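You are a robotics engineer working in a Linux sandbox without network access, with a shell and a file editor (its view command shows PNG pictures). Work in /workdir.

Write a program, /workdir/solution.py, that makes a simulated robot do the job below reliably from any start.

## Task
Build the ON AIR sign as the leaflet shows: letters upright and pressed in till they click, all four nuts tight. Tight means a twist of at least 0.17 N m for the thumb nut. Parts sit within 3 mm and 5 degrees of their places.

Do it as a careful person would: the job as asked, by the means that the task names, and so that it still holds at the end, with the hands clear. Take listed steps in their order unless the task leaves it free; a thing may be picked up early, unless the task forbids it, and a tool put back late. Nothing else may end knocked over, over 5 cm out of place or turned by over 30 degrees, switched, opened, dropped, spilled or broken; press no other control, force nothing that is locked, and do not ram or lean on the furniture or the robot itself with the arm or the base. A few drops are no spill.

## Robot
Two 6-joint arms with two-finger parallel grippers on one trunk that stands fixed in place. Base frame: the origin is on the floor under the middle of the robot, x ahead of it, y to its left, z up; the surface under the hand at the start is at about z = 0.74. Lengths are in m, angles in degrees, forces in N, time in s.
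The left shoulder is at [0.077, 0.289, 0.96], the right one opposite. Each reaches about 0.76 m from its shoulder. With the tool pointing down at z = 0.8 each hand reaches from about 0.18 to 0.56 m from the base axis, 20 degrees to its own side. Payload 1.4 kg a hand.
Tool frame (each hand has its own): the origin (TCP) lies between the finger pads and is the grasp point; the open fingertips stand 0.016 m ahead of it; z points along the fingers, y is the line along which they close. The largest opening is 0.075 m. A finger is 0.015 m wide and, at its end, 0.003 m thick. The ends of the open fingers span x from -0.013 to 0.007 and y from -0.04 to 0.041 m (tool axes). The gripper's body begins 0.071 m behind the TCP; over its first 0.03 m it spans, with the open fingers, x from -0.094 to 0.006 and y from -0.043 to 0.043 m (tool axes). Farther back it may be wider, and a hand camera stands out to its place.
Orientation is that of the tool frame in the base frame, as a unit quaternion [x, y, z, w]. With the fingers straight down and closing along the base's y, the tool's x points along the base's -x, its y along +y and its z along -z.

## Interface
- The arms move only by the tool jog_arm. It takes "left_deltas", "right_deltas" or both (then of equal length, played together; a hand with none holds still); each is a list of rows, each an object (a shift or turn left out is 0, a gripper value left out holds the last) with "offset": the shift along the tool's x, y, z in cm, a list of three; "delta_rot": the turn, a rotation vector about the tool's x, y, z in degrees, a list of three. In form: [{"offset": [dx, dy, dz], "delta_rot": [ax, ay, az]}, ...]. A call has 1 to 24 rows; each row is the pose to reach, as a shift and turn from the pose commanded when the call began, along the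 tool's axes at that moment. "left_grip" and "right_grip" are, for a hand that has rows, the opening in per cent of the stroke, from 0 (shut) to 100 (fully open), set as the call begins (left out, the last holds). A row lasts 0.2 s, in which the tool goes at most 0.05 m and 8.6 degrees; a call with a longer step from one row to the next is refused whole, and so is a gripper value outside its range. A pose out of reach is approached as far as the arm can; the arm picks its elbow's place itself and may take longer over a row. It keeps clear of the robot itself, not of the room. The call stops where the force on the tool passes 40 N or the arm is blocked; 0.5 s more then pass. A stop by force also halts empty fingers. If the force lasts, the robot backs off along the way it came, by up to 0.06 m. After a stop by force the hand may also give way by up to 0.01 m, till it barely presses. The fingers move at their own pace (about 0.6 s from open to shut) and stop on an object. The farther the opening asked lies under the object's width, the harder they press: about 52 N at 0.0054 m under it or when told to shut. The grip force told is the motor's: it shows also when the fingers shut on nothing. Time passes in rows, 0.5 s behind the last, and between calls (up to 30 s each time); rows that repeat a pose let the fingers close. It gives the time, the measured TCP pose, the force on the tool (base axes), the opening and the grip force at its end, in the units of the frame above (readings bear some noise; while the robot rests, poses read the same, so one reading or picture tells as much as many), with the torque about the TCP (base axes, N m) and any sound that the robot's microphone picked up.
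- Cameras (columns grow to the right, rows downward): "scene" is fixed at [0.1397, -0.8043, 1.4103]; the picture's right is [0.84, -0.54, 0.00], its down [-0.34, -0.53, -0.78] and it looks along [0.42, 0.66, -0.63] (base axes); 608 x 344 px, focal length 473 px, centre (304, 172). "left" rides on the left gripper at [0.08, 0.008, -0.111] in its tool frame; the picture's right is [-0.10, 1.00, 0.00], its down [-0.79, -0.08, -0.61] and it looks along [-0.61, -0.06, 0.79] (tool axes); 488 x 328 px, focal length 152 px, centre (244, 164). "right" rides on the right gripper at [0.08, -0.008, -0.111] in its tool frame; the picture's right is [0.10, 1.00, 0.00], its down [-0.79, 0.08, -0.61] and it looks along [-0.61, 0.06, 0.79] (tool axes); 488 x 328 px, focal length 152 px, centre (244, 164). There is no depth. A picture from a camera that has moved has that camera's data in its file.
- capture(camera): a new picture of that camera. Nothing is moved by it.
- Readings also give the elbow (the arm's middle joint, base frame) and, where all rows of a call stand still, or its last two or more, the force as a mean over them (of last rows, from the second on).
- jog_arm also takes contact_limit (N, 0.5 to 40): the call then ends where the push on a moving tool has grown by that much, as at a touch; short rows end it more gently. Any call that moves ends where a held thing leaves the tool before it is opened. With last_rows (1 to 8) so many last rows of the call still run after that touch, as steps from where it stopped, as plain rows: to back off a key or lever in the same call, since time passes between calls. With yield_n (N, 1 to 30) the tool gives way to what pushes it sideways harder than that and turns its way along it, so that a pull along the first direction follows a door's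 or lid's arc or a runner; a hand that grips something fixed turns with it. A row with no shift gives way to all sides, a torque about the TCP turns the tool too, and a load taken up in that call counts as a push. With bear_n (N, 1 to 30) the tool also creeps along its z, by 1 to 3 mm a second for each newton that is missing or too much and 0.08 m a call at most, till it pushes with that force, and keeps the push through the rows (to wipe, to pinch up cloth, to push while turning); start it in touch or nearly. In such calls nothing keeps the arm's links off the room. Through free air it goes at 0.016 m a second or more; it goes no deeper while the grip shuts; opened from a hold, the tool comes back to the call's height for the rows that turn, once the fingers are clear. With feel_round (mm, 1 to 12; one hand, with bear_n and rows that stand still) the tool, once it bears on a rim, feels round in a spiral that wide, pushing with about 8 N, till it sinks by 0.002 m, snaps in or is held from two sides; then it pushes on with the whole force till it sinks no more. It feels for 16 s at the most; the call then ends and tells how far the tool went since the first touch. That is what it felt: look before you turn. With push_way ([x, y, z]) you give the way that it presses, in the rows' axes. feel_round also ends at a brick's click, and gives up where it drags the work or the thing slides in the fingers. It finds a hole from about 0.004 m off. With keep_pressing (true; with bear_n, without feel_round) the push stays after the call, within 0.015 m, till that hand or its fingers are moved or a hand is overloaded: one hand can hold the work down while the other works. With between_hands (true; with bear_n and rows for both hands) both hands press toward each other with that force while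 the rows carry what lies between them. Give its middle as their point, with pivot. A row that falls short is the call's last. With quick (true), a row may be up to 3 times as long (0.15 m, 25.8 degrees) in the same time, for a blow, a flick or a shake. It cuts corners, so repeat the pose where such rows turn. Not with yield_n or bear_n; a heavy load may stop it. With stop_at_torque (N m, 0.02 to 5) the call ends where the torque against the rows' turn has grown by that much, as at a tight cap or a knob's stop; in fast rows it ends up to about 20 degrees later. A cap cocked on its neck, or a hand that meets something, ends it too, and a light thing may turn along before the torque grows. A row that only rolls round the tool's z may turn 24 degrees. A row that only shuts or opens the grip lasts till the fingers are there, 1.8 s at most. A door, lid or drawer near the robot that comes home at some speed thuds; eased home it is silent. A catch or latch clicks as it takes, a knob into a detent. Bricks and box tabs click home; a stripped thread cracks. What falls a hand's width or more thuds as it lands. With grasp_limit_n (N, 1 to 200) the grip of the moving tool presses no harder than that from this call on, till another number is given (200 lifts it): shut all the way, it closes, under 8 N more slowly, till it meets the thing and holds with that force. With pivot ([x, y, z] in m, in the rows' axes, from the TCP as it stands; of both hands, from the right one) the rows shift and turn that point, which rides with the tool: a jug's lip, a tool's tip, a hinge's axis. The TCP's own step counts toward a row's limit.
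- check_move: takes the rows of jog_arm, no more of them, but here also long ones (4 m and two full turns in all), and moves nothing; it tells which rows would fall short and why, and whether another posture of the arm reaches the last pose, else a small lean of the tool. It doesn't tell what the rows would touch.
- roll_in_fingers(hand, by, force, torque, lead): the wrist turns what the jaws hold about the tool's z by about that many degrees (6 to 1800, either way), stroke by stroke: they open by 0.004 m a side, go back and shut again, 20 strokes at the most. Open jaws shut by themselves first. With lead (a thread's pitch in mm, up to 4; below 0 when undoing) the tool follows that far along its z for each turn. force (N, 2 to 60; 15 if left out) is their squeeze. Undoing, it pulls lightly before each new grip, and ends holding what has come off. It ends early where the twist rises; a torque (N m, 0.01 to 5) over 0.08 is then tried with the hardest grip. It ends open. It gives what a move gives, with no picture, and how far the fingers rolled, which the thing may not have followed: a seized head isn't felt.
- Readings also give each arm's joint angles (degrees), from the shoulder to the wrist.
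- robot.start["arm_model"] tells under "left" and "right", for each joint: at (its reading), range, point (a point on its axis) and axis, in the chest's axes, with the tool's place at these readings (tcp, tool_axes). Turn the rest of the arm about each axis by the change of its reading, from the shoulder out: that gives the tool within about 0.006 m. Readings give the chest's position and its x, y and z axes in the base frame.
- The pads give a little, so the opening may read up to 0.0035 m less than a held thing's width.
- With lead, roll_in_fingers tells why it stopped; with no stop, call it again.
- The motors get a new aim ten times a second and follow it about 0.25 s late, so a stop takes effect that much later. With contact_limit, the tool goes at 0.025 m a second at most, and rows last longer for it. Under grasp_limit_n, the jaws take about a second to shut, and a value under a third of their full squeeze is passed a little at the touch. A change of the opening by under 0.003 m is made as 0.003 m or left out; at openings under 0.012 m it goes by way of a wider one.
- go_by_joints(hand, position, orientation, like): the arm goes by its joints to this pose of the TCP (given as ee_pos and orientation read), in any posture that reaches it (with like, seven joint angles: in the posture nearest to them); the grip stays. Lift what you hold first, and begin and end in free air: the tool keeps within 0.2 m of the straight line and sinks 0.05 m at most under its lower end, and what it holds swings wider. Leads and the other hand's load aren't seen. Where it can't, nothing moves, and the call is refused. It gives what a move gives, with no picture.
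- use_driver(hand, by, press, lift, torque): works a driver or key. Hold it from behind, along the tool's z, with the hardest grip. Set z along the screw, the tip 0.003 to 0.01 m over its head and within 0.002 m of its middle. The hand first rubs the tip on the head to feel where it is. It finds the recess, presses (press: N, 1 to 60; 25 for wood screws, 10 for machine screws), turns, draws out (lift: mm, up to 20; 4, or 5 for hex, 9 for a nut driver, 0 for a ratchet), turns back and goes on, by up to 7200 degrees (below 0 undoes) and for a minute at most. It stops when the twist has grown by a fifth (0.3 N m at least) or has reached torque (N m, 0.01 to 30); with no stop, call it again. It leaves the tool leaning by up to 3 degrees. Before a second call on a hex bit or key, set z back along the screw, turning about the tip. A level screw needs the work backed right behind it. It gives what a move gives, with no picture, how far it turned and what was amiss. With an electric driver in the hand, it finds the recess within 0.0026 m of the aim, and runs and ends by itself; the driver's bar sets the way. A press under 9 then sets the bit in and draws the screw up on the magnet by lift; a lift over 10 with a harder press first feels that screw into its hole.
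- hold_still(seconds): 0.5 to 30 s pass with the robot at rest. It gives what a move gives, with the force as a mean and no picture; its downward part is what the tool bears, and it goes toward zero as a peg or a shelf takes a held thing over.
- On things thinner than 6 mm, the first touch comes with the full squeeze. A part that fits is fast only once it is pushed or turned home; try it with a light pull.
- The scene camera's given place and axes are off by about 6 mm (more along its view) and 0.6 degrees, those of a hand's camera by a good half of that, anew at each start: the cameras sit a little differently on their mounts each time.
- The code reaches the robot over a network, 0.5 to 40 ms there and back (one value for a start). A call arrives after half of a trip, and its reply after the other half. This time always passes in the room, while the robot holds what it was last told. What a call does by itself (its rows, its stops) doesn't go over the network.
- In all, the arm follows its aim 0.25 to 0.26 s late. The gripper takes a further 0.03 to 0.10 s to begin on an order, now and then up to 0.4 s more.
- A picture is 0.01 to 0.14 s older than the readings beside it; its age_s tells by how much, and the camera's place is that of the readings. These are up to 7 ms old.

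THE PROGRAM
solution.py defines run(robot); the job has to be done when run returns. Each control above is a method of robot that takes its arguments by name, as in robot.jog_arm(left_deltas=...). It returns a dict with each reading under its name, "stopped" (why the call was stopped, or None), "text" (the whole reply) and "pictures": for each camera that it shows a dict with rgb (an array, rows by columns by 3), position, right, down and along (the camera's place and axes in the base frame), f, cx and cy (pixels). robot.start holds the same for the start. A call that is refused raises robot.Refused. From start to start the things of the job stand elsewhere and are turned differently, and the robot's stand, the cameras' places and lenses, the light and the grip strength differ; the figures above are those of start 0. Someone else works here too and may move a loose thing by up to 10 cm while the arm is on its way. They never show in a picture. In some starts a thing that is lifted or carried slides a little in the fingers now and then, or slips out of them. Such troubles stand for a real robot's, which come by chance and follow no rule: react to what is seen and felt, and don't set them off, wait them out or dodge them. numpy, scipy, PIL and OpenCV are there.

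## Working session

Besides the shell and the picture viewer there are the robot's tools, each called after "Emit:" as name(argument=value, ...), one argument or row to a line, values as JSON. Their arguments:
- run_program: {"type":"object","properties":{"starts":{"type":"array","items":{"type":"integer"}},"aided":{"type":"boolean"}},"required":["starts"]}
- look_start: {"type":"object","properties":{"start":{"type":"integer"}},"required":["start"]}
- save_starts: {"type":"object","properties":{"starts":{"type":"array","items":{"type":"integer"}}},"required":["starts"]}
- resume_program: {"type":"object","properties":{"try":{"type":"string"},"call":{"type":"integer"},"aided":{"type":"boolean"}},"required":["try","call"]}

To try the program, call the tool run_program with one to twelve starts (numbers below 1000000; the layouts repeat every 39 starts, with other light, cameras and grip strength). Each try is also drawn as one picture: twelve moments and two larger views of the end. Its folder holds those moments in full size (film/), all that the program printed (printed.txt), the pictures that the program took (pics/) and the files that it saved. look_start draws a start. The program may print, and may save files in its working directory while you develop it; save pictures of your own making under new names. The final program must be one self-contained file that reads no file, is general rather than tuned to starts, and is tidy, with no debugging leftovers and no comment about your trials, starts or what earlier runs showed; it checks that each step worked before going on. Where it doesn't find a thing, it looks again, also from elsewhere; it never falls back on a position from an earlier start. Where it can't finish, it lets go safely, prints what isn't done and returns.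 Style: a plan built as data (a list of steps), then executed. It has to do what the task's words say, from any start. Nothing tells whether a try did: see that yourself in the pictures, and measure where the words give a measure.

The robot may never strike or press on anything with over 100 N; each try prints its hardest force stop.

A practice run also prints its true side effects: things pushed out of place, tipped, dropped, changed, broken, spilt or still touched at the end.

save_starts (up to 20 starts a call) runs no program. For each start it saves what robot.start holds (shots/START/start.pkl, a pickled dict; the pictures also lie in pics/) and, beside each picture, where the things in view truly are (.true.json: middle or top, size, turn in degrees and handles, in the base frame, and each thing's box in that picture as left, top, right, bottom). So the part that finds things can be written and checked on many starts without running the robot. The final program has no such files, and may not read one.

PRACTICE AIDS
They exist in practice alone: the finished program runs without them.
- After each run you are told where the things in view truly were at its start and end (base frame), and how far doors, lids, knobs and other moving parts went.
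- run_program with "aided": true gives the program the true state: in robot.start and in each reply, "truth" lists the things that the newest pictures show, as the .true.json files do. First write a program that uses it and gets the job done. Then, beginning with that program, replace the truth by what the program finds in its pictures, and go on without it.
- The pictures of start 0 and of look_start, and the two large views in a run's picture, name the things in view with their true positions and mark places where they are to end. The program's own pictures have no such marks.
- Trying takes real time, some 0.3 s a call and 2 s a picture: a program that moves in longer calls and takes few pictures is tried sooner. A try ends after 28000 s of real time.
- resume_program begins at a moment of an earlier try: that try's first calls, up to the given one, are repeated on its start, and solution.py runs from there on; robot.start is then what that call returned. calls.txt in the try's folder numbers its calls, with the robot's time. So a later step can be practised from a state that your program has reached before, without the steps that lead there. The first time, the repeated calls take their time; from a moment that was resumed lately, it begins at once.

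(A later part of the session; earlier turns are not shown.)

```bash
cd /workdir && cat src/f_hands.py | sed -n 1,330p
```

```text
# ---------------------------------------------------------------------------------------------
# Looking round, travelling, picking up and putting down
# ---------------------------------------------------------------------------------------------

# Where the left tool goes to look round, as x, y, z, yaw and outward tilt. The first is its place of rest.
LOOKOUTS = [(0.28, 0.42, 0.93, 0, 0), (0.46, 0.44, 0.92, 30, 10), (0.58, 0.32, 0.92, -10, 30),
            (0.52, 0.10, 0.93, -20, 20), (0.40, 0.10, 0.92, -90, 0), (0.36, 0.08, 0.93, 0, 5)]
PICK_ROOM, RELEASE_ROOM = 0.018, 0.005
HOVER = 0.04
SETTING_PITCH = 17
GRIP_FORCE, DRAG_FORCE = 35, 2.5
PECKS = 24


def lookout_pose(arm, x, y, z, yaw, tilt):
    return shift(x, arm.side * y, z) @ turn(Z, arm.side * yaw) @ turn(Y, -tilt) @ DOWN


def lookout(arm, *place):
    return arm.joints_for(lookout_pose(arm, *place))


@dataclass(eq=False)
class Load:
    """A part in the fingers. Its pose in the tool frame is `pose` as last seen, and `felt` as told by touch.
    `laying` holds the angles at which the cover is to be let down."""
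    kind: str
    pose: np.ndarray
    width: float
    felt: np.ndarray = None
    laying: tuple = ()


class Search:
    """Where a seat may lie from where it is seen, along the tool's x and y, given the pecks that missed it."""
    SPOTS = np.mgrid[-0.0048:0.005:0.0004, -0.0036:0.004:0.0004].reshape(2, -1).T
    CATCHES = np.exp(-0.5 * (norm(SPOTS[:, None] - SPOTS) / 0.0008) ** 2)

    def __init__(self):
        self.chances = (1 + norm(self.SPOTS / (0.002, 0.0012)) ** 2) ** -2.5
        self.drift = np.zeros(2)

    @property
    def aim(self):
        """The likeliest spot, less what the arm tends to land off its aim."""
        return self.SPOTS[np.argmax(self.CATCHES @ self.chances)] - self.drift

    def missed(self, landing):
        self.drift = self.drift + 0.35 * np.clip(landing - self.aim - self.drift, -0.002, 0.002)
        self.chances = self.chances * (1 - 0.75 * special.ndtr((0.0009 - norm(self.SPOTS - landing)) / 0.0003))


class Hands:
    def __init__(self, robot):
        self.robot = robot
        self.arms = [Arm(robot, name) for name in SIDES]
        self.bench = Bench(self.arms)
        self.mishaps = []

    def other(self, arm):
        return self.arms[1 - self.arms.index(arm)]

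    @property
    def clicked(self):
        """Whether the letter now being fitted has been heard to click home."""
        return len(self.bench.letters) < len(POCKETS) and any(arm.heard_click for arm in self.arms)

    def lookouts(self, arm):
        """The postures from which an arm looks round, slightly different ones after each mishap."""
        random = np.random.default_rng(len(self.mishaps))
        for place in LOOKOUTS:
            joints = lookout(arm, *(place + random.uniform(-1, 1, 5) * (0.04, 0.05, 0, 25, 5)))
            fit = self.mishaps and strain(joints) < 3 and (self.bench.leaflet is None or self.gaps(arm, joints[None], STROKE)[0] > 0.018)
            yield joints if fit else lookout(arm, *place)

    def survey(self):
        """Looks round with both hands, calibrates the arms on the case and finds everything."""
        bench, views = self.bench, {}
        for arm in self.arms:
            arm.follow([lookout(arm, *LOOKOUTS[0])], opening=STROKE)
        for arm in self.arms:
            views[arm] = []
            for joints in self.lookouts(arm):
                arm.follow([joints])
                views[arm].append(arm.picture())
            arm.learn_mount(views[arm])
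            fits = [(find_case(arm.aim_view(view), 1), view) for view in views[arm][3:]]
            if not any(fit for fit, _ in fits):
                raise Setback("the case is not to be seen")
            fit, first = max((pair for pair in fits if pair[0]), key=lambda pair: pair[0].agreed.sum())
            if bench.case is None:
                bench.calibration.loosen_case(0, 0, fit.pose)
            bench.calibration.update(arm, first, fit)
            bench.case = bench.calibration.case
            for view in views[arm][::-1]:
                if view is not first:
                    bench.see_case(arm, arm.aim_view(view))
            case = bench.case @ turn(Z, 180 * (bench.case[1, 0] * arm.side < 0))
            for reach, yaw, tilt in ((0.04, -60, 10), (0.12, 50, 10), (0.08, 0, 5)):
                x, y, _ = carry(case, (reach, 0, 0))
                for back in np.arange(0, 0.2, 0.02):
                    joints = lookout(arm, x + 0.02 - back, y * arm.side, 0.885, yaw, tilt + 100 * back)
                    if strain(joints) < 3:
                        arm.follow([joints])
                        views[arm].append(arm.picture())
                        bench.see_case(arm, views[arm][-1])
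                        break
            arm.follow([lookout(arm, *LOOKOUTS[0])])
        views = [arm.aim_view(view) for arm in self.arms for view in views[arm]]
        if not bench.see_stand(views):
            raise Setback("the cover is not to be seen")
        bench.leaflet = find_leaflet(views, bench.stand[0, 3])
        bench.see_table(views)
        for view in views:
            bench.see_parts(view)
        for kind in RINGS:
            bench.decoys[kind] = [(spot, score / 2) for spot, score in bench.ring_spots(views, kind)[1]]
        bench.surveyed = True

    def look_round(self):
        """Looks at the case, the stand and the parts afresh."""
        views = []
        for arm in self.arms:
            for joints in self.lookouts(arm):
                self.travel(arm, joints)
                views.append((arm, *self.look(arm)))
            self.rest(arm)
        self.bench.see_studs([(view, case) for _, view, case in views])
        views = [arm.aim_view(view) for arm, view, _ in views]
        if self.bench.cover is None:
            self.bench.cover_in_stand |= self.bench.see_stand(views)
        self.bench.loose = [part for part in self.bench.loose if not part.doubtful]
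        for view in views:
            self.bench.see_parts(view)
        self.bench.see_stray_tiles(views)
        for kind in set(self.bench.missing) & set(RINGS):
            self.bench.see_stray_ring(views, kind)

    def withdraw(self):
        """Sets down what the hands still hold, and takes them to rest, the upper one first."""
        for arm in sorted(self.arms, key=lambda arm: -arm.tool[2, 3]):
            if arm.load and not arm.holds_load():
                self.bench.missing[arm.load.kind].append(arm.tool[:2, 3])
                arm.load = None
            if arm.clamping and not arm.load:
                arm.grip(arm.opening + PICK_ROOM)
            if arm.load and self.clicked:
                self.release(arm)
            arm.rise(min(0.04, TABLE + 0.11 - arm.tool[2, 3]))
            if arm.load and arm.load.kind != "cover":
                self.set_aside(arm)
            if not arm.load:
                self.rest(arm)

    def recover(self):
        """Notes where the hands were when something went wrong, frees them and looks round."""
        self.mishaps += [(arm, arm.tool) for arm in self.arms]
        if self.bench.leaflet is not None:
            self.withdraw()
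            if not any(arm.load for arm in self.arms):
                self.look_round()

    def finish(self):
        """Frees the hands for good: what cannot be set aside is lowered until it is borne, and let go."""
        try:
            self.withdraw()
        finally:
            for arm in [arm for arm in self.arms if arm.load]:
                path = arm.line(shift(z=TABLE - carry(arm.tool @ arm.load.pose, shape_of(arm.load.kind))[:, 2].min()) @ arm.tool)
                arm.follow([arm.joints, *path[joint_room(path) > 0]], contact_limit=8)
                self.release(arm, STROKE)
                self.rest(arm)

    def inspect(self, part, views):
        """Measures a stray part anew, above all in the first of some views."""
        if part.kind in RINGS:
            pose, unexplained = see_tumbled(views, part.kind, part.middle, self.bench.level_at, part.pose[:3, Z] * (not part.doubtful))
        else:
            pose, unexplained = fit_tile(views[0], part.kind, part.pose, spread(0.008, 8), views[0].gripper, (3, 2, 1.2, 0.6, 0, 0, 0)), 0
        part.pose = part.pose if pose is None else pose
        if pose is None or unexplained > 0.7 or self.bench.at_stud(part.middle):
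            self.bench.loose.remove(part)
            raise Setback(f"the fallen {part.kind} is not where it was")

    def salvage_costs(self, part):
        """The holds on a stray part, and for each arm the cost of taking it so and turning it toward upright."""
        holds, settings = holds_on_stray(part.kind, part.pose), turn(Y, -np.array(PITCHES)) @ DOWN
        rests = [unrest(part.kind, settings @ inverse(hold.pose)).min() + abs(hold.pitch) / 10 for hold in holds]
        return holds, np.array([self.hold_costs(arm, part.pose[None], holds, PICK_ROOM, part)[:, 0] + rests for arm in self.arms])

    def salvage_way(self, part, arms):
        holds, costs = self.salvage_costs(part)
        costs[[arm not in arms for arm in self.arms]] = np.inf
        return self.cheapest(costs, holds, f"the fallen {part.kind} cannot be taken")

    def stands(self, part, view):
        """Whether a stray part stands on the table after all, and a view shows it just as it shows the others."""
        if part.pose[2, 3] > TABLE + 0.004 or lean_of(part.pose) > 6:
            return False
        pose = shift(*part.pose[:2, 3], TABLE) @ turn(Z, yaw_of(part.pose))
        if part.kind in POCKETS or any(flat_gap(pose, seen) < 0.006 for _, seen in find_rings(view, part.kind, view.gripper, [pose])):
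            part.pose, part.astray, part.doubtful = pose, False, False
        return not part.astray

    def salvage(self, part):
        """Looks closely at a stray part and, unless it stands on the table after all, takes it and sets it aside."""
        self.bench.missing.setdefault(part.kind, [])
        self.bench.decoys[part.kind].append((part.middle, 0.4))
        views = [self.look(self.watch(carry(part.pose, shape_of(part.kind)), self.arms))[0]]
        self.inspect(part, views)
        if self.stands(part, views[0]):
            self.bench.decoys[part.kind].pop()
            return
        if np.isinf(self.salvage_costs(part)[1]).all():
            make_room(self, lambda: self.salvage_costs(part)[1].min())
        arm, hold = self.salvage_way(part, self.arms)
        self.travel(arm, self.hover(arm, part.pose @ hold.pose), hold.width + PICK_ROOM)
        views.insert(0, self.look(arm)[0])
        self.inspect(part, views)
        hold = self.salvage_way(part, [arm])[1]
        self.travel(arm, self.hover(arm, part.pose @ hold.pose), hold.width + PICK_ROOM)
        if part.kind in RINGS:
            self.seize(arm, part, part.pose, hold, views[0], -0.007)
        else:
            descent = Descent(arm, part.pose @ hold.pose)
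            descent.alight((0.004, 0.004), 0.008)
            self.take(descent, part, part.pose, hold)
        self.set_aside(arm)

    def cheapest(self, costs, choices, failure):
        """The arm and the choice with the least cost, of a row of costs for each arm."""
        if not np.isfinite(np.min(costs)):
            raise Setback(failure)
        side, index = np.unravel_index(np.argmin(costs), np.shape(costs))
        return self.arms[side], choices[index]

    def set_aside(self, arm):
        """Puts the held part down on a free spot near by, as upright as the hand can. If that is not upright,
        the spot lets the hand take it again from either side and turn it on."""
        load, spots = arm.load, self.bench.bare[self.bench.room_at(self.bench.bare) > 0.045]
        spots = spots[np.argsort(norm(spots - arm.tool[:2, 3]))]
        places = (np.array([shift(*spot, TABLE) for spot in np.vstack([spots[:15], spots[15:400:8]])])[:, None] @ twins_of("nut")).reshape(-1, 4, 4)
        settings = {hold.pitch: hold.pose for hold in holds_of(load.kind)[:len(PITCHES)]}
        rests = {pitch: unrest(load.kind, pose @ load.pose) + abs(pitch) / 10 for pitch, pose in settings.items()}

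        def costs_at(pitch):
            return self.costs(arm, places @ settings[pitch], load.width + PICK_ROOM, None, (0.001, 0.005, 8))

        for pitch in sorted((pitch for pitch in PITCHES if np.isfinite(rests[pitch])), key=rests.get):
            costs = costs_at(pitch)
            effort = costs + 10 * norm(places[:, :2, 3] - arm.tool[:2, 3]) + np.abs(arm.joints_for(places @ settings[pitch]) - arm.joints).max(axis=1) / 90
            if tumble_of(load.kind, settings[pitch] @ load.pose) > 45:
                effort += np.minimum(costs_at(min(PITCHES)) + costs_at(max(PITCHES)), 10)
            if costs.min() < 5:
                return self.put_down(arm, places[np.argmin(np.where(costs < 5, effort, np.inf))] @ settings[pitch])
        raise Setback(f"there is no room to put the {load.kind} down")

    def gaps(self, arm, joints, opening, but=None):
        """The clearance of an empty hand at some postures, once the other arm has gone to rest."""
        other = self.other(arm)
        return clearance(arm, joints, opening, self.bench.obstacles(but), other, lookout(other, *LOOKOUTS[0]))

    def gaps_now(self, arm, joints):
        """The clearance at some postures with both hands as they are."""
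        other = self.other(arm)
        points = arm.load and carry(arm.load.pose, surface_points(shape_of(arm.load.kind)))
        held = [(other.tool @ other.load.pose, shape_of(other.load.kind))] if other.load else []
        return clearance(arm, joints, arm.opening, self.bench.obstacles() + held, other, other.joints, points)

    def travel(self, arm, goal, opening=None):
        """Takes an arm to a posture by a clear way. The other one goes to rest first, unless it holds something."""
        if not self.other(arm).load:
            self.rest(self.other(arm))
        if opening is not None and opening < arm.opening - 0.002:
            arm.grip(opening)
        self.go(arm, goal)
        if opening is not None and opening > arm.opening + 0.002:
            arm.grip(opening)

    def go(self, arm, goal):
        path = route(arm, goal, lambda joints: self.gaps_now(arm, joints))
        if path is None:
            raise Setback("no clear way")
        if not arm.follow(path):
            raise Setback(f"the arm was stopped on its way: {arm.reply['stopped']}")

    def rest(self, arm):
        goal = lookout(arm, *LOOKOUTS[0])
        if np.abs(arm.joints - goal).max() > 5:
            self.go(arm, goal)

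    def viewpoint(self, arm, points):
        """The posture from which an arm's camera shows most of some points, and how well (0 if not at all)."""
        x, y = points[:, :2].mean(axis=0)
        places = itertools.product(x + np.array([-0.12, -0.06, 0, 0.06]), y * arm.side + np.array([-0.05, 0.03, 0.11, 0.19, 0.27]),
                                   (0.86, 0.9, 0.94), range(-90, 91, 30), (0, 15, 30))
        joints = arm.joints_for(np.array([lookout_pose(arm, *place) for place in places]))
        joints = joints[strain(joints) < 2]
        if not len(joints):
            return None, 0.0
        cameras = arm.true_pose(joints) @ arm.mount
        local = carry(inverse(cameras), points)
        across, down = np.moveaxis(local[..., :2] / np.maximum(local[..., 2:], 1e-3), -1, 0)
        shown = (np.abs(across) < 1.4) & (down > -0.95) & (down < np.where(np.abs(across) > 0.75, 0.35, -0.2))
        quality = shown * np.minimum((place_of(cameras)[:, None] - points)[..., 2] / norm(local) ** 2, 6) / 6
        quality /= 1 + self.mishaps_at(arm, arm.true_pose(joints)[:, None], 0.07)
        balls, radii, _ = arm_balls(self.other(arm), self.other(arm).joints[None], self.other(arm).opening)
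        best = None, 0.0
        for index in np.argsort(-quality.mean(axis=1)):
            if quality[index].mean() <= best[1]:
                break
            rays = points - place_of(cameras[index])
            offsets = balls[0, radii > 0.004] - place_of(cameras[index])
            shares = np.clip(offsets @ rays.T / norm(rays) ** 2, 0, 1)
            free = (norm(offsets[:, None] - shares[..., None] * rays) > radii[radii > 0.004, None] + 0.005).all(axis=0)
            if (quality[index] * free).mean() > best[1] and self.gaps_now(arm, joints[index, None])[0] > 0.018:
                best = joints[index], (quality[index] * free).mean()
        return best

    def watch(self, points, arms):
        """Sends that one of these arms to look at some points which will see them best, and returns it."""
        (joints, quality), arm = max(((self.viewpoint(arm, points), arm) for arm in arms), key=lambda pair: pair[0][1])
        if not quality:
            raise Setback("there is no place to look from")
        self.go(arm, joints)
        return arm

    def costs(self, arm, tools, opening, but, tightness):
```

```bash
cd /workdir && cat src/f_hands.py | sed -n 331,650p
```

```text
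        """How awkward tool poses are, how tight, and how like those at which something has gone wrong.
        `tightness` gives the least gap, an ample gap, and the cost of having only the least."""
        joints, (least, ample, penalty) = arm.joints_for(tools), tightness
        costs = strain(joints)
        reached = np.isfinite(costs)
        if reached.any():
            gaps = self.gaps(arm, joints[reached], opening, but)
            costs[reached] += np.where(gaps > least, penalty * (ample - gaps).clip(0) / (ample - least), np.inf)
        return costs + 3 * self.mishaps_at(arm, tools, 0.025)

    def mishaps_at(self, arm, tools, reach):
        """How often something has gone wrong with an arm at about each of some tool poses."""
        return sum(1 * (norm(tools[..., :2, 3] - tool[:2, 3]) < reach) * (norm(tools[..., :3, 1] - tool[:3, 1]) < 0.4)
                   for owner, tool in self.mishaps if owner is arm)

    def press_costs(self, arm, tools, but=None):
        return self.costs(arm, tools, 0, but, (0.003, 0.012, 3.6))

    def hold_costs(self, arm, poses, holds, room, but):
        """The cost of taking each hold on a part in each of some poses."""
        tools = poses[None] @ np.array([hold.pose for hold in holds])[:, None]
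        costs, widths = 0.5 * np.minimum(strain(arm.joints_for(shift(z=0.03) @ tools)), 6), np.array([hold.width for hold in holds])
        for width in set(widths):
            costs[widths == width] += self.costs(arm, tools[widths == width], width + room, but, (0.001, 0.005, 8))
        return costs

    def grasp_costs(self, arm, pose, kind, holds, room, but=None):
        """For each hold, the cost of taking it on a part at a pose, and the part's best twin pose for it."""
        twins = pose @ twins_of(kind)
        costs = self.hold_costs(arm, twins, holds, room, but)
        return costs.min(axis=1), twins[costs.argmin(axis=1)]

    def twin_for(self, arm, part, hold):
        """That twin of a part's pose on which an arm best takes a hold."""
        cost, twin = self.grasp_costs(arm, part.pose, part.kind, [hold], PICK_ROOM, part)
        if not np.isfinite(cost[0]):
            raise Setback(f"the {part.kind} cannot be taken so")
        return twin[0]

    def hover(self, arm, tool, height=HOVER):
        joints = arm.joints_near(tool)
        if joint_room(joints) < -OVERREACH:
            raise Setback("a place is out of reach")
        return arm.way_up(joints, tool[2, 3] + height)[-1]

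    def look(self, arm):
        """Takes a picture, measures the held part and the case in it, and returns it with the case's pose."""
        view = arm.picture()
        if arm.load and arm.load.kind != "cover":
            self.gauge(arm, view)
        case = self.bench.see_case(arm, view, self.hiding(arm, view))
        return view, self.bench.case if case is None else case

    @staticmethod
    def hiding(arm, view):
        return [carry(view.tool @ arm.load.pose, shape_of(arm.load.kind))] if arm.load else []

    def gauge(self, arm, view):
        """Measures where the held part sits in the fingers."""
        load = arm.load
        if not arm.holds_load():
            raise Setback(f"the {load.kind} is not in the fingers")
        start, closing = view.tool @ load.felt, np.abs(load.felt[1, :3]) > 0.7
        sigma = np.where(closing, 0.0005, (0.003, 0.003, 0.0003))
        if load.kind in RINGS:
            faces_camera = carry(inverse(start), place_of(view.camera))[Z] > 0.03
            painting = fit_ring(view, load.kind, start, sigma, view.gripper, -0.001) if faces_camera else None
            pose = painting and painting.pose
        else:
            pose = fit_tile(view, load.kind, start, spread(sigma, 0.7), np.zeros_like(view.gripper))
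        if pose is not None:
            load.pose = inverse(view.tool) @ pose

    def find(self, arm, part, tool_for, opening):
        """Hovers over a part until a picture shows it where it was thought to be; returns that picture."""
        for _ in range(4):
            self.travel(arm, self.hover(arm, tool_for()), opening)
            before, sightings = part.pose, part.sightings
            view = self.look(arm)[0]
            self.bench.see_parts(view, forget=False)
            if part.sightings == sightings:
                view = self.look(self.watch(carry(part.pose, shape_of(part.kind)), [arm]))[0]
                self.bench.see_parts(view)
                if part.sightings <= 1:
                    break
                self.travel(arm, self.hover(arm, tool_for()))
            if flat_gap(before, part.pose) < 0.008:
                return view
        raise Setback(f"the {part.kind} is not where it was")

    def pick(self, arm, part, hold):
        """Takes a loose part up from the table."""
        view = self.find(arm, part, lambda: self.twin_for(arm, part, hold) @ hold.pose, hold.width + PICK_ROOM)
        twins = part.pose @ twins_of(part.kind)
        if part.kind in RINGS:
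            twins = shift(*place_of(part.pose)) @ turn(Z, [yaw_of(arm.tool @ inverse(hold.pose))])
        self.seize(arm, part, twins[np.argmax(twins[:, :2, 0] @ (arm.tool @ inverse(hold.pose))[:2, 0])], hold, view)

    def seize(self, arm, part, pose, hold, view, deepest=-1.0):
        """Feels for the ground beside a part, corrects the pose that a view gave it by that, and takes it."""
        descent = Descent(arm, shift(z=-hold.lift) @ pose @ hold.pose)
        rise = descent.touch(0.004, deepest)
        if rise > 0.008:
            raise Setback(f"a finger came down on something beside the {part.kind}")
        sight = carry(pose, (0, 0, shape_of(part.kind)[-1, 2])) - place_of(view.camera)
        self.take(descent, part, shift(*(sight * rise * (rise > deepest) / sight[2])) @ pose, hold)

    def take(self, descent, part, pose, hold):
        """Comes down on a part that is known to have a pose, and shuts the fingers on it."""
        arm, descent.goal = descent.arm, pose @ hold.pose
        if not descent.alight((0.0025, 0.0012)):
            raise Setback("the arm does not come to its place")
        arm.grip(0, GRIP_FORCE)
        self.bench.loose.remove(part)
        felt = frame(inverse(hold.pose)[:3, :3], place_of(inverse(arm.tool) @ pose) * (1, 0, 1))
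        arm.load = Load(part.kind, felt, hold.width, felt)
        self.look(arm)

    def release(self, arm, room=RELEASE_ROOM):
        """Opens the fingers and lifts them clear."""
        arm.grip(arm.load.width + room)
        arm.load = None
        arm.rise(0.03)

    def put_down(self, arm, tool):
        """Sets the held part on the table, with the tool at about a pose."""
        self.travel(arm, self.hover(arm, tool, 0.02))
        self.look(arm)
        Descent(arm, tool).touch(0.005)
        part = Part(arm.load.kind, arm.tool @ arm.load.pose, sightings=2)
        arm.glide(arm.tool)
        part.astray = tumble_of(part.kind, part.pose) > 45
        if not part.astray:
            part.pose = shift(*part.middle[:2], TABLE) @ turn(Z, yaw_of(part.pose))
        self.bench.loose.append(part)
        self.release(arm, PICK_ROOM)

    def lower(self, arm, seat, lip):
        """Feels the lip above a seat with the held part set askew, then pecks until the part has gone past it.
        Returns the descent whose goal is on the lip."""
        load = arm.load

        def goal_for(case, offset):
            return case @ shift(z=lip) @ seat @ offset @ inverse(load.pose)

        def levelled(height):
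            """The lip's height as felt, unless that is so far off that the part must sit otherwise in the fingers."""
            if abs(height) < 0.0025:
                return height
            load.felt = inverse(arm.tool) @ shift(z=-height) @ arm.tool @ load.felt
            return 0.0

        askew = shift(y=0.005) if load.kind in RINGS else turn(Z, 9)
        self.travel(arm, self.hover(arm, goal_for(self.bench.case, askew), 0.018))
        descent = Descent(arm, goal_for(self.look(arm)[1], askew), carry(load.pose, shape_of(load.kind)[::2] * 0.5))
        level, past = descent.touch(0.002, -0.008), -min(0.55 * lip, 0.006)
        if level < -0.008:
            return descent
        search, level = Search(), levelled(level)
        for _ in range(PECKS):
            descent.go(0.012)
            goal, axes = goal_for(self.look(arm)[1], shift()), arm.tool[:2, :2]
            descent.goal = shift(*(axes @ search.aim), level) @ goal
            height = descent.touch(0.0015, past)
            if height < past or self.clicked:
                return descent
            if height > 0.0025 and load.kind in RINGS:
                level = levelled(level + height)
            search.missed((carry(arm.tool, descent.points) - carry(goal, descent.points)).mean(axis=0)[:2] @ axes)
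        raise Setback(f"the {load.kind} does not go onto its place")

    def direct_ways(self, part, place, holds):
        """The cheapest way for each arm to take a part to a place, as (cost, arm, hold, the place's twin)."""
        ways = []
        for arm in self.arms:
            costs, twins = self.grasp_costs(arm, place, part.kind, holds, RELEASE_ROOM, part)
            outward = (place_of(place) - foot_of(arm.side))[:2]
            beyond = shift(*(0.008 * outward / norm(outward))) @ twins @ np.array([hold.pose for hold in holds])
            costs = costs + [abs(hold.pitch) / 10 for hold in holds] + 10 * np.isinf(strain(arm.joints_for(beyond)))
            useful = np.flatnonzero(np.isfinite(costs))
            if len(useful):
                costs = costs[useful] + self.grasp_costs(arm, part.pose, part.kind, [holds[i] for i in useful], PICK_ROOM, part)[0]
                best = useful[costs.argmin()]
                ways.append((costs.min(), arm, holds[best], twins[best]))
        return min(ways, key=lambda way: way[0], default=(np.inf, None, None, None))

    def relay_way(self, part, place, holds):
        """The cheapest way to take a part to a free spot from which an arm can take it on to a place."""
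        spots = self.bench.bare[self.bench.room_at(self.bench.bare, part) > 0.045]
        giver, taker = (min(self.arms, key=lambda arm: norm((place_of(pose) - foot_of(arm.side))[:2])) for pose in (part.pose, place))
        reaches = np.array([norm(spots - foot_of(arm.side)[:2]) for arm in (giver, taker)])
        effort = (30 * (reaches - 0.43).clip(0) + 30 * (0.25 - reaches).clip(0)).sum(axis=0) + norm(spots - part.pose[:2, 3]) + norm(spots - place[:2, 3])
        ways = []
        for _ in range(6):
            spot = spots[effort.argmin()]
            effort = effort + 100 * (norm(spots - spot) < 0.05)
            for yaw in (0,) if part.kind in RINGS else range(0, 360, 45):
                pose = shift(*spot, TABLE) @ turn(Z, yaw)
                cost, *way = self.direct_ways(part, pose, holds_of(part.kind))
                if np.isfinite(cost):
                    before, part.pose = part.pose, pose
                    ways.append((cost + min(self.direct_ways(part, place, holds)[0], 50), *way))
                    part.pose = before
            if any(way[0] < 8 for way in ways):
                break
        return min(ways, key=lambda way: way[0], default=(np.inf, None, None, None))

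    def drags(self, arm, part):
        """Some ways for an arm to move a part with its shut fingertips: their cost, the tool's pose from the
        part's foot, and the part's shift."""
        foot, gap = place_of(part.pose), SWEEP_GAP * (part.kind in RINGS)
        for tools, efforts in drag_poses(part.kind, foot_of(arm.side) - foot):
            costs = self.press_costs(arm, shift(*foot) @ tools, part) + efforts
            usable = np.argsort(costs)[:min(np.isfinite(costs).sum(), 120)]
            for index in usable[::len(usable) // (40 if part.kind in RINGS else 15) + 1]:
                headings = tools[index, None, :3, X] if part.kind in RINGS else circle(1, 0, 16)
                shifts = headings[:, None] * np.arange(0, 0.23, 0.015)[:, None]
                room = self.bench.room_at((foot + shifts)[..., :2], part) - radius_of(part.kind)
                free = np.logical_and.accumulate(room >= min(room[0, 0], 0.006), axis=1)
                along_way, tips = np.full(free.shape, np.inf), foot + shifts + gap * headings[:, None]
                along_way[free] = self.press_costs(arm, np.array([shift(*tip) for tip in tips[free]]) @ tools[index], part)
                along_way = np.maximum.accumulate(along_way, axis=1) + costs[index] + 30 * norm(shifts)
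                useful = np.isfinite(along_way) & (norm(shifts) > 0.02)
                yield from ((cost, tools[index], by) for cost, by in zip(along_way[useful], shifts[useful]))

    def drag_way(self, part):
        """How to move a part toward a spot where it can be pinched, if possible even should it stop a little short:
        the cost, then the arm, the tool's pose and the shift. The cost is high if no such spot is reached, and
        infinite if the part cannot be moved."""
        def pinched_after(arm, by):
            return any(self.grasp_costs(each, shift(*by) @ part.pose, part.kind, holds_of(part.kind), PICK_ROOM + 0.012, part)[0].min() < 3
                       for each in (self.arms if part.kind in RINGS else [arm]))

        ways, barely = {}, []
        for way in sorted(((cost, arm, *rest) for arm in self.arms for cost, *rest in self.drags(arm, part)), key=lambda way: way[0]):
            ways.setdefault(tuple(way[3].round(3)), way)
        for cost, arm, tool, by in ways.values():
            if barely and cost > barely[0][0] + 5:
                break
            if pinched_after(arm, by):
                if pinched_after(arm, by * (1 - 0.01 / norm(by))):
                    return cost, arm, tool, by
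                barely.append((cost, arm, tool, by))
        if barely:
            return barely[0]
        feet = np.array([foot_of(arm.side) for arm in self.arms])
        cost, *way = min(ways.values(), key=lambda way: norm(place_of(part.pose) + way[3] - feet).min(), default=[np.inf])
        return cost + 20, *way

    def drag(self, part, arm, tool, by):
        """Draws a tile along under the shut fingertips, or sweeps a ring along with their flat side."""
        self.find(arm, part, lambda: shift(*place_of(part.pose)) @ tool, 0.0)
        aim, heading = shift(*place_of(part.pose)) @ tool, by / norm(by)
        Descent(arm, aim).touch(0.003)
        lift, gap, force = (carry(tool, SHUT_TIPS)[:, Z].min(), SWEEP_GAP, 0) if part.kind in RINGS else (0, 0, DRAG_FORCE)
        start, push = shift(z=lift) @ arm.tool, arm.give_under(np.array([0, 0, -force]), place_of(part.pose))
        end = shift(*(by + gap * heading)[:2], start[Z, 3] - aim[Z, 3]) @ aim
        path = np.array([arm.joints] + [arm.joints_near(pose) for pose in between(start, end, 1 + int(norm(by) / 0.012))])
        path = path[np.logical_and.accumulate(joint_room(path) > 0)]
        arm.send(path[1:] + np.sign(np.diff(path, axis=0)) * LAG + push, pace=0.2)
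        arm.send([arm.joints])
        part.pose, part.sharpness = shift(*heading * (place_of(arm.tool - aim) @ heading - gap)) @ part.pose, 0.0
        arm.rise(HOVER)
        self.bench.see_parts(self.look(arm)[0])

    def reach_cost(self, part):
        """The cost of getting hold of a part, be it after a drag. A sleeve is apt to topple in one."""
        cost = min(self.grasp_costs(arm, part.pose, part.kind, holds_of(part.kind), PICK_ROOM, part)[0].min() for arm in self.arms)
        return cost if np.isfinite(cost) else self.drag_way(part)[0] + (30 if part.kind == "sleeve" else 10)

    def bring_near(self, part):
        """Frees a part that cannot be pinched where it lies, by shifting the cover or by dragging the part."""
        cost, *way = self.drag_way(part)
        if (cost > 20 or part.kind == "sleeve") and make_room(self, lambda: self.reach_cost(part)):
            return
        if not way:
            raise Setback(f"no {part.kind} can be reached")
        self.drag(part, *way)

    def sure_parts(self, kind):
        """The loose parts of a kind that have been seen twice, after a second look if there are none."""
        while True:
            parts = [part for part in self.bench.loose if part.kind == kind]
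            if not parts:
                self.bench.missing.setdefault(kind, [])
                raise Setback(f"no {kind} is to be seen")
            if any(part.sightings > 1 for part in parts):
                return [part for part in parts if part.sightings > 1]
            part = max(parts, key=lambda part: part.sharpness)
            self.bench.see_parts(self.look(self.watch(carry(part.pose, shape_of(kind)), self.arms))[0])
            self.bench.loose = [other for other in self.bench.loose if other is not part or part.sightings > 1]

    def fetch(self, kind, seat):
        """Picks a part of a kind up so that it can go onto a seat. Returns the arm and the seat's twin for it."""
        holds = [hold for hold in holds_of(kind) if abs(hold.pitch) <= SETTING_PITCH]
        for _ in range(10):
            place = self.bench.case @ seat
            parts = sorted(self.sure_parts(kind), key=lambda part: (not part.astray, flat_gap(part.pose, place)))
            if parts[0].astray:
                self.salvage(parts[0])
                continue
            (cost, arm, hold, twin), part = min(((self.direct_ways(part, place, holds), part) for part in parts), key=lambda pair: pair[0][0])
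            for other in parts if cost > 7 else ():
                relay_cost, *relay = self.relay_way(other, place, holds)
                if relay_cost + 3 < cost:
                    self.pick(relay[0], other, relay[1])
                    self.put_down(relay[0], relay[2] @ inverse(relay[0].load.pose))
                    break
            else:
                if not np.isfinite(cost):
                    self.bring_near(part)
                    continue
                twin = inverse(self.bench.case) @ twin
                self.pick(arm, part, hold)
                return arm, twin
        raise Setback(f"the {kind} cannot be brought to its place")
```

```bash
cd /workdir && cat src/g_cover.py src/i_nuts.py
```

```text
# ---------------------------------------------------------------------------------------------
# The cover: pinched by its top edge, leant on the far studs, let down on a finger, nudged home
# ---------------------------------------------------------------------------------------------

COVER_BITE = 0.025
COVER_OPENING = 0.036
COVER_EASED = 0.006
PANE_SHADE = 0.72
SLIDES, PULLS = np.unique(np.outer((-1, 1), (0, 0.04, 0.07, 0.15, 0.19, 0.225))), (0, -0.016, 0.016, -0.032, 0.032)
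COVER_ON_STUDS = STUD_TOP + COVER_THICKNESS / 2
COVER_RIM = along(COVER[[1, 3, 7, 5, 1]], 0.02)[0]
NEAR_EDGE = shift(0, COVER[0, Y], COVER[0, Z])
SAFE_TILT, LEAN_SHORT = 12, 0.0025
HOLES = np.array([(x, y, -COVER_THICKNESS / 2) for x, y in STUDS])
LEANS, TILTS = np.array([0, 4, 8, 12, 16, 20, 25]), np.array([8, 12, 16, 20, 24, 28, 32])


def cover_holds():
    """Tool poses on the cover's top edge that keep the hand's body off it, and how much each strains the pinch."""
    poses, costs = [], []
    for x, slant, flip in itertools.product(np.arange(-0.12, 0.121, 0.02), range(-80, 81, 10), (0, 180)):
        pose = turn(Z, slant) @ turn(X, -90) @ turn(Z, flip)
        pose = shift(x, COVER[0, 1] + COVER_BITE - carry(pose, FINGER_FACE)[:, 1].max()) @ pose
        balls = carry(pose, HAND_BALLS[:, :3])
        if (norm((np.abs(balls) - COVER[-1]).clip(0)) - HAND_BALLS[:, 3]).min() > 0.004 and pose[1, 3] > COVER[0, 1] - 0.002:
            poses.append(pose)
            costs.append((x / 0.04) ** 2 + abs(slant) / 40)
    return np.array(poses), np.array(costs)


def facing(pose):
    """A pose, or its twin, with the y axis pointing away from the robot."""
    return pose @ turn(Z, 180 * (pose[0, 1] < 0))


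def tipped_cover(stand, lean):
    """The cover's pose (or poses) when its stand is tipped toward the robot."""
    return facing(stand) @ shift(y=STAND[0, 1]) @ turn(X, lean) @ shift(y=-STAND[0, 1]) @ COVER_IN_STAND


def leaning_cover(case, tilt):
    """The cover's pose (or poses) with its far holes over the far studs and its near edge raised."""
    far = STUDS[0][1]
    return facing(case) @ shift(0, far, STUD_TOP) @ turn(X, -tilt) @ shift(0, -far, COVER_THICKNESS / 2)


def bearing(case, hold, tilt, flatter, opening):
    """The tool's pose, still at its first tilt, when the leaning cover has come down to a flatter one and
    has its near edge on the lower finger of the opened jaws."""
    edge = leaning_cover(case, flatter) @ NEAR_EDGE @ turn(X, flatter - tilt)
    return edge @ shift(z=(opening - COVER_THICKNESS) / 2) @ inverse(NEAR_EDGE) @ hold


def letting_down(case, hold, tilt, steeper, bite=COVER_BITE):
    """The tool's poses when, with open jaws, the lower finger has let the cover down flat, has sunk from
    under it, and has been drawn out while turning `steeper`."""
    flat, level = bearing(case, hold, tilt, 0, STROKE), leaning_cover(case, 0)
    tip = level @ NEAR_EDGE @ turn(X, -tilt) @ shift(y=bite)
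    away = shift(*-(bite * np.cos(np.radians(tilt)) + 0.007) * level[:3, Y])
    return flat, shift(z=-0.008) @ flat, shift(z=-0.008) @ away @ tip @ turn(X, -steeper) @ inverse(tip) @ flat


def cover_costs(hands, arm, tools, opening):
    return hands.costs(arm, tools, opening, "cover", (0.001, 0.012, 2.2))


def laying_ways(hands, arm, holds):
    """For each hold, the cost of laying the cover with it, the tilt and how much steeper the hand leaves."""
    case, steepers = hands.bench.case, np.array([0, 12, 24, 36])
    lean = cover_costs(hands, arm, leaning_cover(case, TILTS)[:, None] @ holds, COVER_THICKNESS) + (TILTS[:, None] / 16) ** 3
    costs = np.full((len(TILTS), len(steepers), len(holds)), np.inf)
    for index, tilt in enumerate(TILTS):
        useful = np.isfinite(lean[index])
        if useful.any():
            ways = np.array([letting_down(case, holds[useful], tilt, steeper) for steeper in steepers])
            sunk, out = (cover_costs(hands, arm, tools, STROKE) for tools in (ways[0, 1], ways[:, 2]))
            costs[index][:, useful] = lean[index, useful] + 0.5 * (sunk + out) + steepers[:, None] / 24
    tilt, steeper = np.unravel_index(costs.reshape(-1, len(holds)).argmin(axis=0), costs.shape[:2])
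    return costs.min(axis=(0, 1)), TILTS[tilt], steepers[steeper]


def taking_way(hands):
    """The arm that takes the cover, its hold, how far it has to tip the stand to reach, and how it lays it."""
    (holds, hold_costs), ways = cover_holds(), []
    for arm in hands.arms:
        pinched = tipped_cover(hands.bench.stand, LEANS)[:, None] @ holds
        met = pinched.copy()
        met[..., :3, 3] = place_of(pinched[0])
        take = cover_costs(hands, arm, met, COVER_OPENING) + (LEANS[:, None] / 6) ** 1.5
        take += 0.5 * strain(arm.joints_for(shift(-0.006, 0, 0.025) @ met))
        useful = np.flatnonzero(np.isfinite(take.min(axis=0)))
        if len(useful):
            costs, tilts, steepers = laying_ways(hands, arm, holds[useful])
            costs += take.min(axis=0)[useful] + hold_costs[useful]
            best = costs.argmin()
            ways.append((costs[best], arm, holds[useful[best]], LEANS[take[:, useful[best]].argmin()], (tilts[best], steepers[best])))
    cost, *way = min(ways, key=lambda way: way[0], default=[np.inf])
    if not np.isfinite(cost):
        raise Setback("the cover cannot be reached")
    return way


def hole_errors(cover):
    """For a cover's pose in the case's frame, the way from each hole to its seat on a stud."""
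    return HOLES * (1, 1, 0) + (0, 0, COVER_SEAT) - carry(cover, HOLES)


def see_cover(hands, arm, expected):
    """The pose of the cover, over the case or on it, in the case's frame. `expected` is in that frame too."""
    view, other = arm.picture(), hands.other(arm)
    hand = [carry(other.tool, shape) for shape in [on_finger(FINGER, sign, other.opening) for sign in (-1, 1)] + [GRIPPER_BODY]]
    fits = []
    for x, y in itertools.product((0, -0.012, 0.012, -0.024, 0.024), (0, -0.012, 0.012)):
        start = hands.bench.case @ expected @ shift(x, y)
        fits.append(fit_cover(view, PANE, start, spread(0.008, (5, 2, 3)), hand, (8, 5, 3, 2, 1.5), PANE_SHADE))
        if fits[0].share() > 0.85:
            break
    fit = max(fits, key=lambda fit: fit.agreed.sum())
    if fit.agreed.sum() < 35 or fit.share() < 0.6:
        raise Setback("the cover is not seen where it should be")
    seen = inverse(view.tool) @ fit.pose
    case = hands.bench.see_case(arm, view, hand, fit.pose)
    cover = inverse(hands.bench.case if case is None else case) @ view.tool @ seen
    if hole_errors(cover)[:, Z].max() > 0.013:
        raise Setback("the cover is not seen over the studs")
    return cover


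def pinch_cover(hands, arm, hold, lean):
    """Shuts the fingers on the top edge of the standing cover."""
    bench = hands.bench
    pinched = tipped_cover(bench.stand, lean) @ hold
    met = frame(pinched[:3, :3], place_of(tipped_cover(bench.stand, 0) @ hold))
    above = arm.way_up(arm.joints_for(met), met[2, 3] + 0.04)
    hands.travel(arm, above[-1], COVER_OPENING)
    before = bench.stand
    if not bench.see_stand([hands.watch(carry(before @ COVER_IN_STAND, COVER_RIM), [hands.other(arm)]).picture()]):
        raise Setback("the cover is not where it was")
    if flat_gap(before, bench.stand) > 0.008:
        raise Setback("the cover has been moved")
    hands.rest(hands.other(arm))
    arm.follow(above[::-1])
    arm.follow(arm.line(pinched), opening=0, rest=3, grasp_limit_n=200)
    if not 0.001 < arm.opening < 0.008:
        raise Setback("the cover is not in the fingers")


def shifting_ways(hands):
    """The ways to pull the standing cover across with its stand and then slide it along, that touch nothing else.
    Each is a cost, the arm, its hold, and how far the cover has then been slid and the stand moved in all."""
    bench, (holds, hold_costs) = hands.bench, cover_holds()
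    things = [(bench.case, CASE), (bench.leaflet, LEAFLET)] + [(part.pose, shape_of(part.kind)) for part in bench.loose]
    things = spatial.KDTree(np.vstack([carry(pose, surface_points(corners, 0.005))[:, :2] for pose, corners in things]))
    blocks = carry(bench.rack, np.vstack([surface_points(piece) for piece in STAND_PIECES]))
    edge, tools = carry(bench.stand @ COVER_IN_STAND, COVER_RIM), tipped_cover(bench.stand, 0) @ holds

    def costs_after(by):
        return np.array([cover_costs(hands, arm, shift(*by) @ tools, COVER_OPENING) +
                         0.5 * strain(arm.joints_for(shift(*by + (-0.006, 0, 0.025)) @ tools)) for arm in hands.arms])

    at_first = costs_after(np.zeros(3)) + hold_costs
    for slid, moved in itertools.product(np.outer(SLIDES, bench.stand[:3, X]), np.outer(PULLS, bench.stand[:3, Y])):
        pull, by = moved - bench.moved, moved - bench.moved + slid - bench.slid
        swept = [np.vstack([blocks, edge]) + way for way in np.linspace(0, pull, 4)] + [edge + way for way in np.linspace(pull, by, 12)]
        gaps, costs = [things.query(points[:, :2])[0].min() for points in swept], at_first + costs_after(by)
        if norm(by) > 0.01 and min(gaps) >= min(gaps[0] - 0.001, 0.008) and np.isfinite(costs.min()):
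            yield costs.min() / 4 + 30 * norm(by), *hands.cheapest(costs, holds, ""), slid, moved


def make_room(hands, trouble):
    """Shifts the standing cover if that lessens some trouble, given as a function. Tells whether it did."""
    bench, least, best = hands.bench, trouble() - 3, None
    before = bench.stand, bench.slid, bench.moved
    for cost, arm, hold, slid, moved in list(shifting_ways(hands)) if bench.cover_in_stand else ():
        bench.shift_cover(slid, moved)
        cost += trouble()
        bench.stand, bench.slid, bench.moved = before
        if cost < least:
            least, best = cost, (arm, hold, slid, moved)
    if best is None:
        return False
    arm, hold, slid, moved = best
    pinch_cover(hands, arm, hold, 0)
    start, pull, by = arm.tool, moved - bench.moved, moved - bench.moved + slid - bench.slid
    for way in (np.zeros(3), pull, by):
        arm.glide(shift(*way[:2], COVER_EASED) @ start, pace=0.15, rest=2)
    arm.glide(shift(*by) @ start)
    bench.shift_cover(slid, moved)
    arm.grip(COVER_OPENING)
    arm.rise(0.04)
    hands.rest(arm)
    bench.see_stand([hands.watch(carry(bench.stand @ COVER_IN_STAND, COVER_RIM), hands.arms).picture()])
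    return True


def take_cover(hands):
    """Draws the cover out of its stand."""
    arm, hold, lean, laying = taking_way(hands)
    pinch_cover(hands, arm, hold, lean)
    arm.load, hands.bench.cover_in_stand = Load("cover", inverse(hold), COVER_THICKNESS, laying=laying), False
    arm.rise(0.035)


def lay_cover(hands, arm):
    """Leans the held cover on the far studs a little short, and bears down so that it slides until they catch its
    holes. Eases the jaws so that it flattens while wedged in them, opens them, and draws the lower finger out."""
    bench, watcher, (tilt, steeper) = hands.bench, hands.other(arm), arm.load.laying

    def leaning(height):
        short = shift(*-LEAN_SHORT * facing(bench.case)[:2, Y], height)
        return short @ leaning_cover(bench.case, tilt) @ inverse(arm.load.pose)

    hands.travel(arm, arm.joints_for(leaning(0.022)))
    hands.watch(carry(arm.tool @ arm.load.pose, COVER_RIM), [watcher])
    for height, tolerance in ((0.012, 0.004), (0.005, 0.0015)):
        cover = see_cover(hands, watcher, inverse(bench.case) @ arm.tool @ arm.load.pose)
        arm.load.pose = inverse(arm.tool) @ bench.case @ cover
        Descent(arm, leaning(height), carry(arm.load.pose, HOLES)).alight((tolerance, 0.003))
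    hands.rest(watcher)
    hold = inverse(arm.load.pose)
    bite, flatter = max(COVER_BITE, carry(hold, FINGER_FACE)[:, Y].max() - COVER[0, Y]), min(tilt, SAFE_TILT)
    wedge = COVER_THICKNESS + bite * np.tan(np.radians(tilt - flatter))
    wedged, (flat, sunk, out) = bearing(bench.case, hold, tilt, flatter, wedge), letting_down(bench.case, hold, tilt, steeper, bite)
    arm.glide(leaning(-0.002))
    arm.glide(shift(z=-0.002) @ wedged, trust=0.0, pace=0.06)
    for opening, pose in zip(np.linspace(max(wedge, 0.012), STROKE, 4), [wedged, *between(wedged, flat, 3)]):
        arm.follow([arm.joints_for(pose)], trust=0.0, opening=opening)
    arm.load, bench.cover = None, shift(z=COVER_ON_STUDS)
    arm.glide(sunk)
    arm.glide(out)
    arm.rise(0.05)


def nudge_cover(hands, holes, way, beyond):
    """Pushes the cover's edge with the side of the fingertips, one way along an axis of the case, until
    some of its holes have dropped or gone a little beyond their studs."""
    bench, depth = hands.bench, 0.008
    edge = carry(bench.case @ bench.cover, np.where(way, -way * COVER[-1], HOLES[holes].mean(axis=0) * (0.9, 0.9, -1)))
    ahead = bench.case[:3, :3] @ way
    tips = carry(PRESSES, np.vstack([on_finger(FINGER_BALLS[:, :3], sign, 0) for sign in (-1, 1)]))
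    tools = PRESSES.copy()
    tools[:, :3, 3] += edge - (0, 0, depth) - np.outer(np.where(tips[..., 2] < depth + 0.002, tips @ ahead, -1).max(axis=1) + 0.009, ahead)
    costs = [hands.press_costs(arm, tools) + PRESS_TILTS / 15 for arm in hands.arms]
    arm, tool = hands.cheapest(costs, tools, "the cover's edge cannot be reached")
    hands.travel(arm, hands.hover(arm, tool, 0.03), 0.0)
    watcher = hands.watch(carry(bench.case @ bench.cover, COVER_RIM), [hands.other(arm)])
    arm.glide(tool)
    arm.glide(shift(*(0.004 * ahead)) @ tool)
    per_metre = (arm.joints_for(shift(*(0.01 * ahead)) @ tool) - arm.joints_for(tool)) / 0.01
    for _ in range(16):
        bench.cover = see_cover(hands, watcher, bench.cover)
        errors = hole_errors(bench.cover)[holes].mean(axis=0)
        left = errors @ way + beyond
        if left < 0.0004 or errors[2] > -0.005 or place_of(arm.tool - tool) @ ahead > 0.035:
            break
        arm.send([arm.joints + arm.lead + per_metre * np.clip(0.6 * left, 0.001, 0.005)])
    arm.glide(shift(*(-0.004 * ahead)) @ arm.tool)
    arm.follow(arm.way_up(arm.joints, tool[2, 3] + 0.03))
    bench.cover = see_cover(hands, watcher, bench.cover)
    hands.rest(watcher)


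def seat_cover(hands):
    """Nudges the cover wherever it still lies on a stud, until its holes have dropped over all four."""
    bench = hands.bench
    for arm in hands.arms:
        hands.rest(arm)
    expected = shift(z=COVER_ON_STUDS) if bench.cover is None else bench.cover
    bench.cover = see_cover(hands, hands.watch(carry(bench.case @ expected, COVER_RIM), hands.arms), expected)
    for _ in range(14):
        errors = hole_errors(bench.cover)
        if errors[:, Z].min() > -0.005 and norm(errors[:, :2]).max() < 0.008:
            return
        raised = errors[:, 2] < errors[:, 2].min() + 0.006
        ends = [raised & (side * HOLES[:, 0] > 0) for side in (-1, 1)]
        choices = [(raised, X)] + [(end, Y) for end in ends if end.any()]
        holes, axis = max(choices, key=lambda choice: abs(errors[choice[0], choice[1]].mean()))
        error = errors[holes, axis].mean()
        nudge_cover(hands, holes, np.sign(error) * np.eye(3)[axis], 0.001 * (abs(error) < 0.001))
    raise Setback("the cover does not drop over the studs")


def fit_cover_on_studs(hands):
    """Brings the cover from wherever it is to its seat on the sleeves."""
    if hands.bench.cover_in_stand:
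        take_cover(hands)
    for arm in hands.arms:
        if arm.load:
            lay_cover(hands, arm)
    seat_cover(hands)
    hands.bench.see_empty_stand([hands.look(hands.watch(carry(hands.bench.rack, STAND), hands.arms))[0]])


# ---------------------------------------------------------------------------------------------
# The thumb nuts: set on a stud's plain tip, run down stroke by stroke, then twisted tight
# ---------------------------------------------------------------------------------------------

STROKE_STEP = 7.2
TURNING_OPENING = 2 * RINGS["nut"].radius + 0.012
FREE_TURN = 360 * (THREAD_START - NUT_SEAT) / THREAD_PITCH
RUNNING_GRIP = 20
SNUG, TIGHT = 0.12, 0.28


def turning_way(hands, nut):
    """The arm that can best turn a nut on its stud, and its tool's poses along one stroke in the case's frame."""
    yaws, ways = np.arange(180, -180, -STROKE_STEP), []
    for arm, hold in itertools.product(hands.arms, holds_of("nut")):
        tools = nut.pose @ shift(z=-hold.lift) @ turn(Z, yaws) @ hold.pose
        costs = hands.costs(arm, hands.bench.case @ tools, TURNING_OPENING, nut, (0.002, 0.005, 1))
        for steps in range(4, 21, 2):
            spans = (np.arange(len(yaws))[:, None] + np.arange(steps + 1)) % len(yaws)
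            worst = costs[spans].max(axis=1)
            ways.append((worst.min() + len(yaws) / steps + abs(hold.pitch) / 5, arm, tools[spans[worst.argmin()]]))
    cost, *way = min(ways, key=lambda way: way[0])
    if not np.isfinite(cost):
        raise Setback("the nut cannot be turned where it is")
    return way


def turn_stroke(arm, tools, twists, by_feel):
    """Turns the gripped nut along a stroke, by feel in short steps if it may seat, and notes the twists
    on it. Returns the number of steps that were made."""
    path, made = arm.joints_for(shift(z=-0.0007) @ tools[1:]), 0
    while made < len(path) and (not made or twists[-1] < TIGHT):
        ahead = path[made:made + (len(path) if not by_feel else 2 if max(twists) < SNUG else 1)]
        if not arm.follow(ahead, trust=0.0, rest=1 + by_feel):
            raise Setback("the fingers were stopped while turning the nut")
        made += len(ahead)
        twists.append(arm.twist)
    return made


def tighten_nut(hands, nut, free_turn):
    """Turns a nut, after `free_turn` degrees by feel, until it has twice borne the twist that makes it tight."""
    arm, stroke = turning_way(hands, nut)
    hands.travel(arm, hands.hover(arm, hands.bench.case @ stroke[0], 0.025), TURNING_OPENING)
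    tools, turned, twists, firm = hands.look(arm)[1] @ stroke, 0.0, [0.0], 0
    arm.glide(tools[0])
    while turned < 1.5 * FREE_TURN:
        if (arm.miss(tools[0]) > 0.003).any() and not Descent(arm, tools[0]).alight((0.002, 0.002)):
            raise Setback("the fingers do not come round the nut")
        by_feel = turned + STROKE_STEP * len(tools) > free_turn or max(twists) > SNUG
        arm.grip(0, 200 if by_feel else RUNNING_GRIP)
        if abs(arm.opening - 2 * RINGS["nut"].radius) > 0.005:
            hands.bench.fitted.remove(nut)
            raise Setback("there is no nut between the fingers")
        made = turn_stroke(arm, tools, twists, by_feel)
        turned += STROKE_STEP * made
        firm = firm + 1 if twists[-1] >= TIGHT else 0
        arm.grip(TURNING_OPENING)
        if firm == 2:
            return arm.rise(0.03)
        arm.lead = arm.lead.clip(-LAG, LAG)
        arm.follow(arm.joints_for(tools[made - 1::-1]))
    raise Setback("the nut does not get tight")


def fit_nut(hands, stud):
    """Sets a nut on a stud, unless one is there already, and tightens it."""
    seat = shift(*STUDS[stud], THREAD_START)
    nut, free_turn = hands.bench.fitted_at("nut", seat), 0.0
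    if nut is None:
        arm, seat = hands.fetch("nut", seat)
        past_thread_start = THREAD_START - STUD_TOP - 0.0035
        if hands.lower(arm, seat, STUD_TOP - THREAD_START).sink((-0.008, -0.011), past_thread_start) < past_thread_start:
            arm.load.pose = arm.load.felt = arm.load.pose @ shift(z=RINGS["nut"].height) @ turn(Y, 180)
            raise Setback("the nut slides over the thread: it is upside down")
        hands.release(arm)
        nut, free_turn = Part("nut", seat), 0.95 * FREE_TURN
        hands.bench.fitted.append(nut)
    tighten_nut(hands, nut, free_turn)
```

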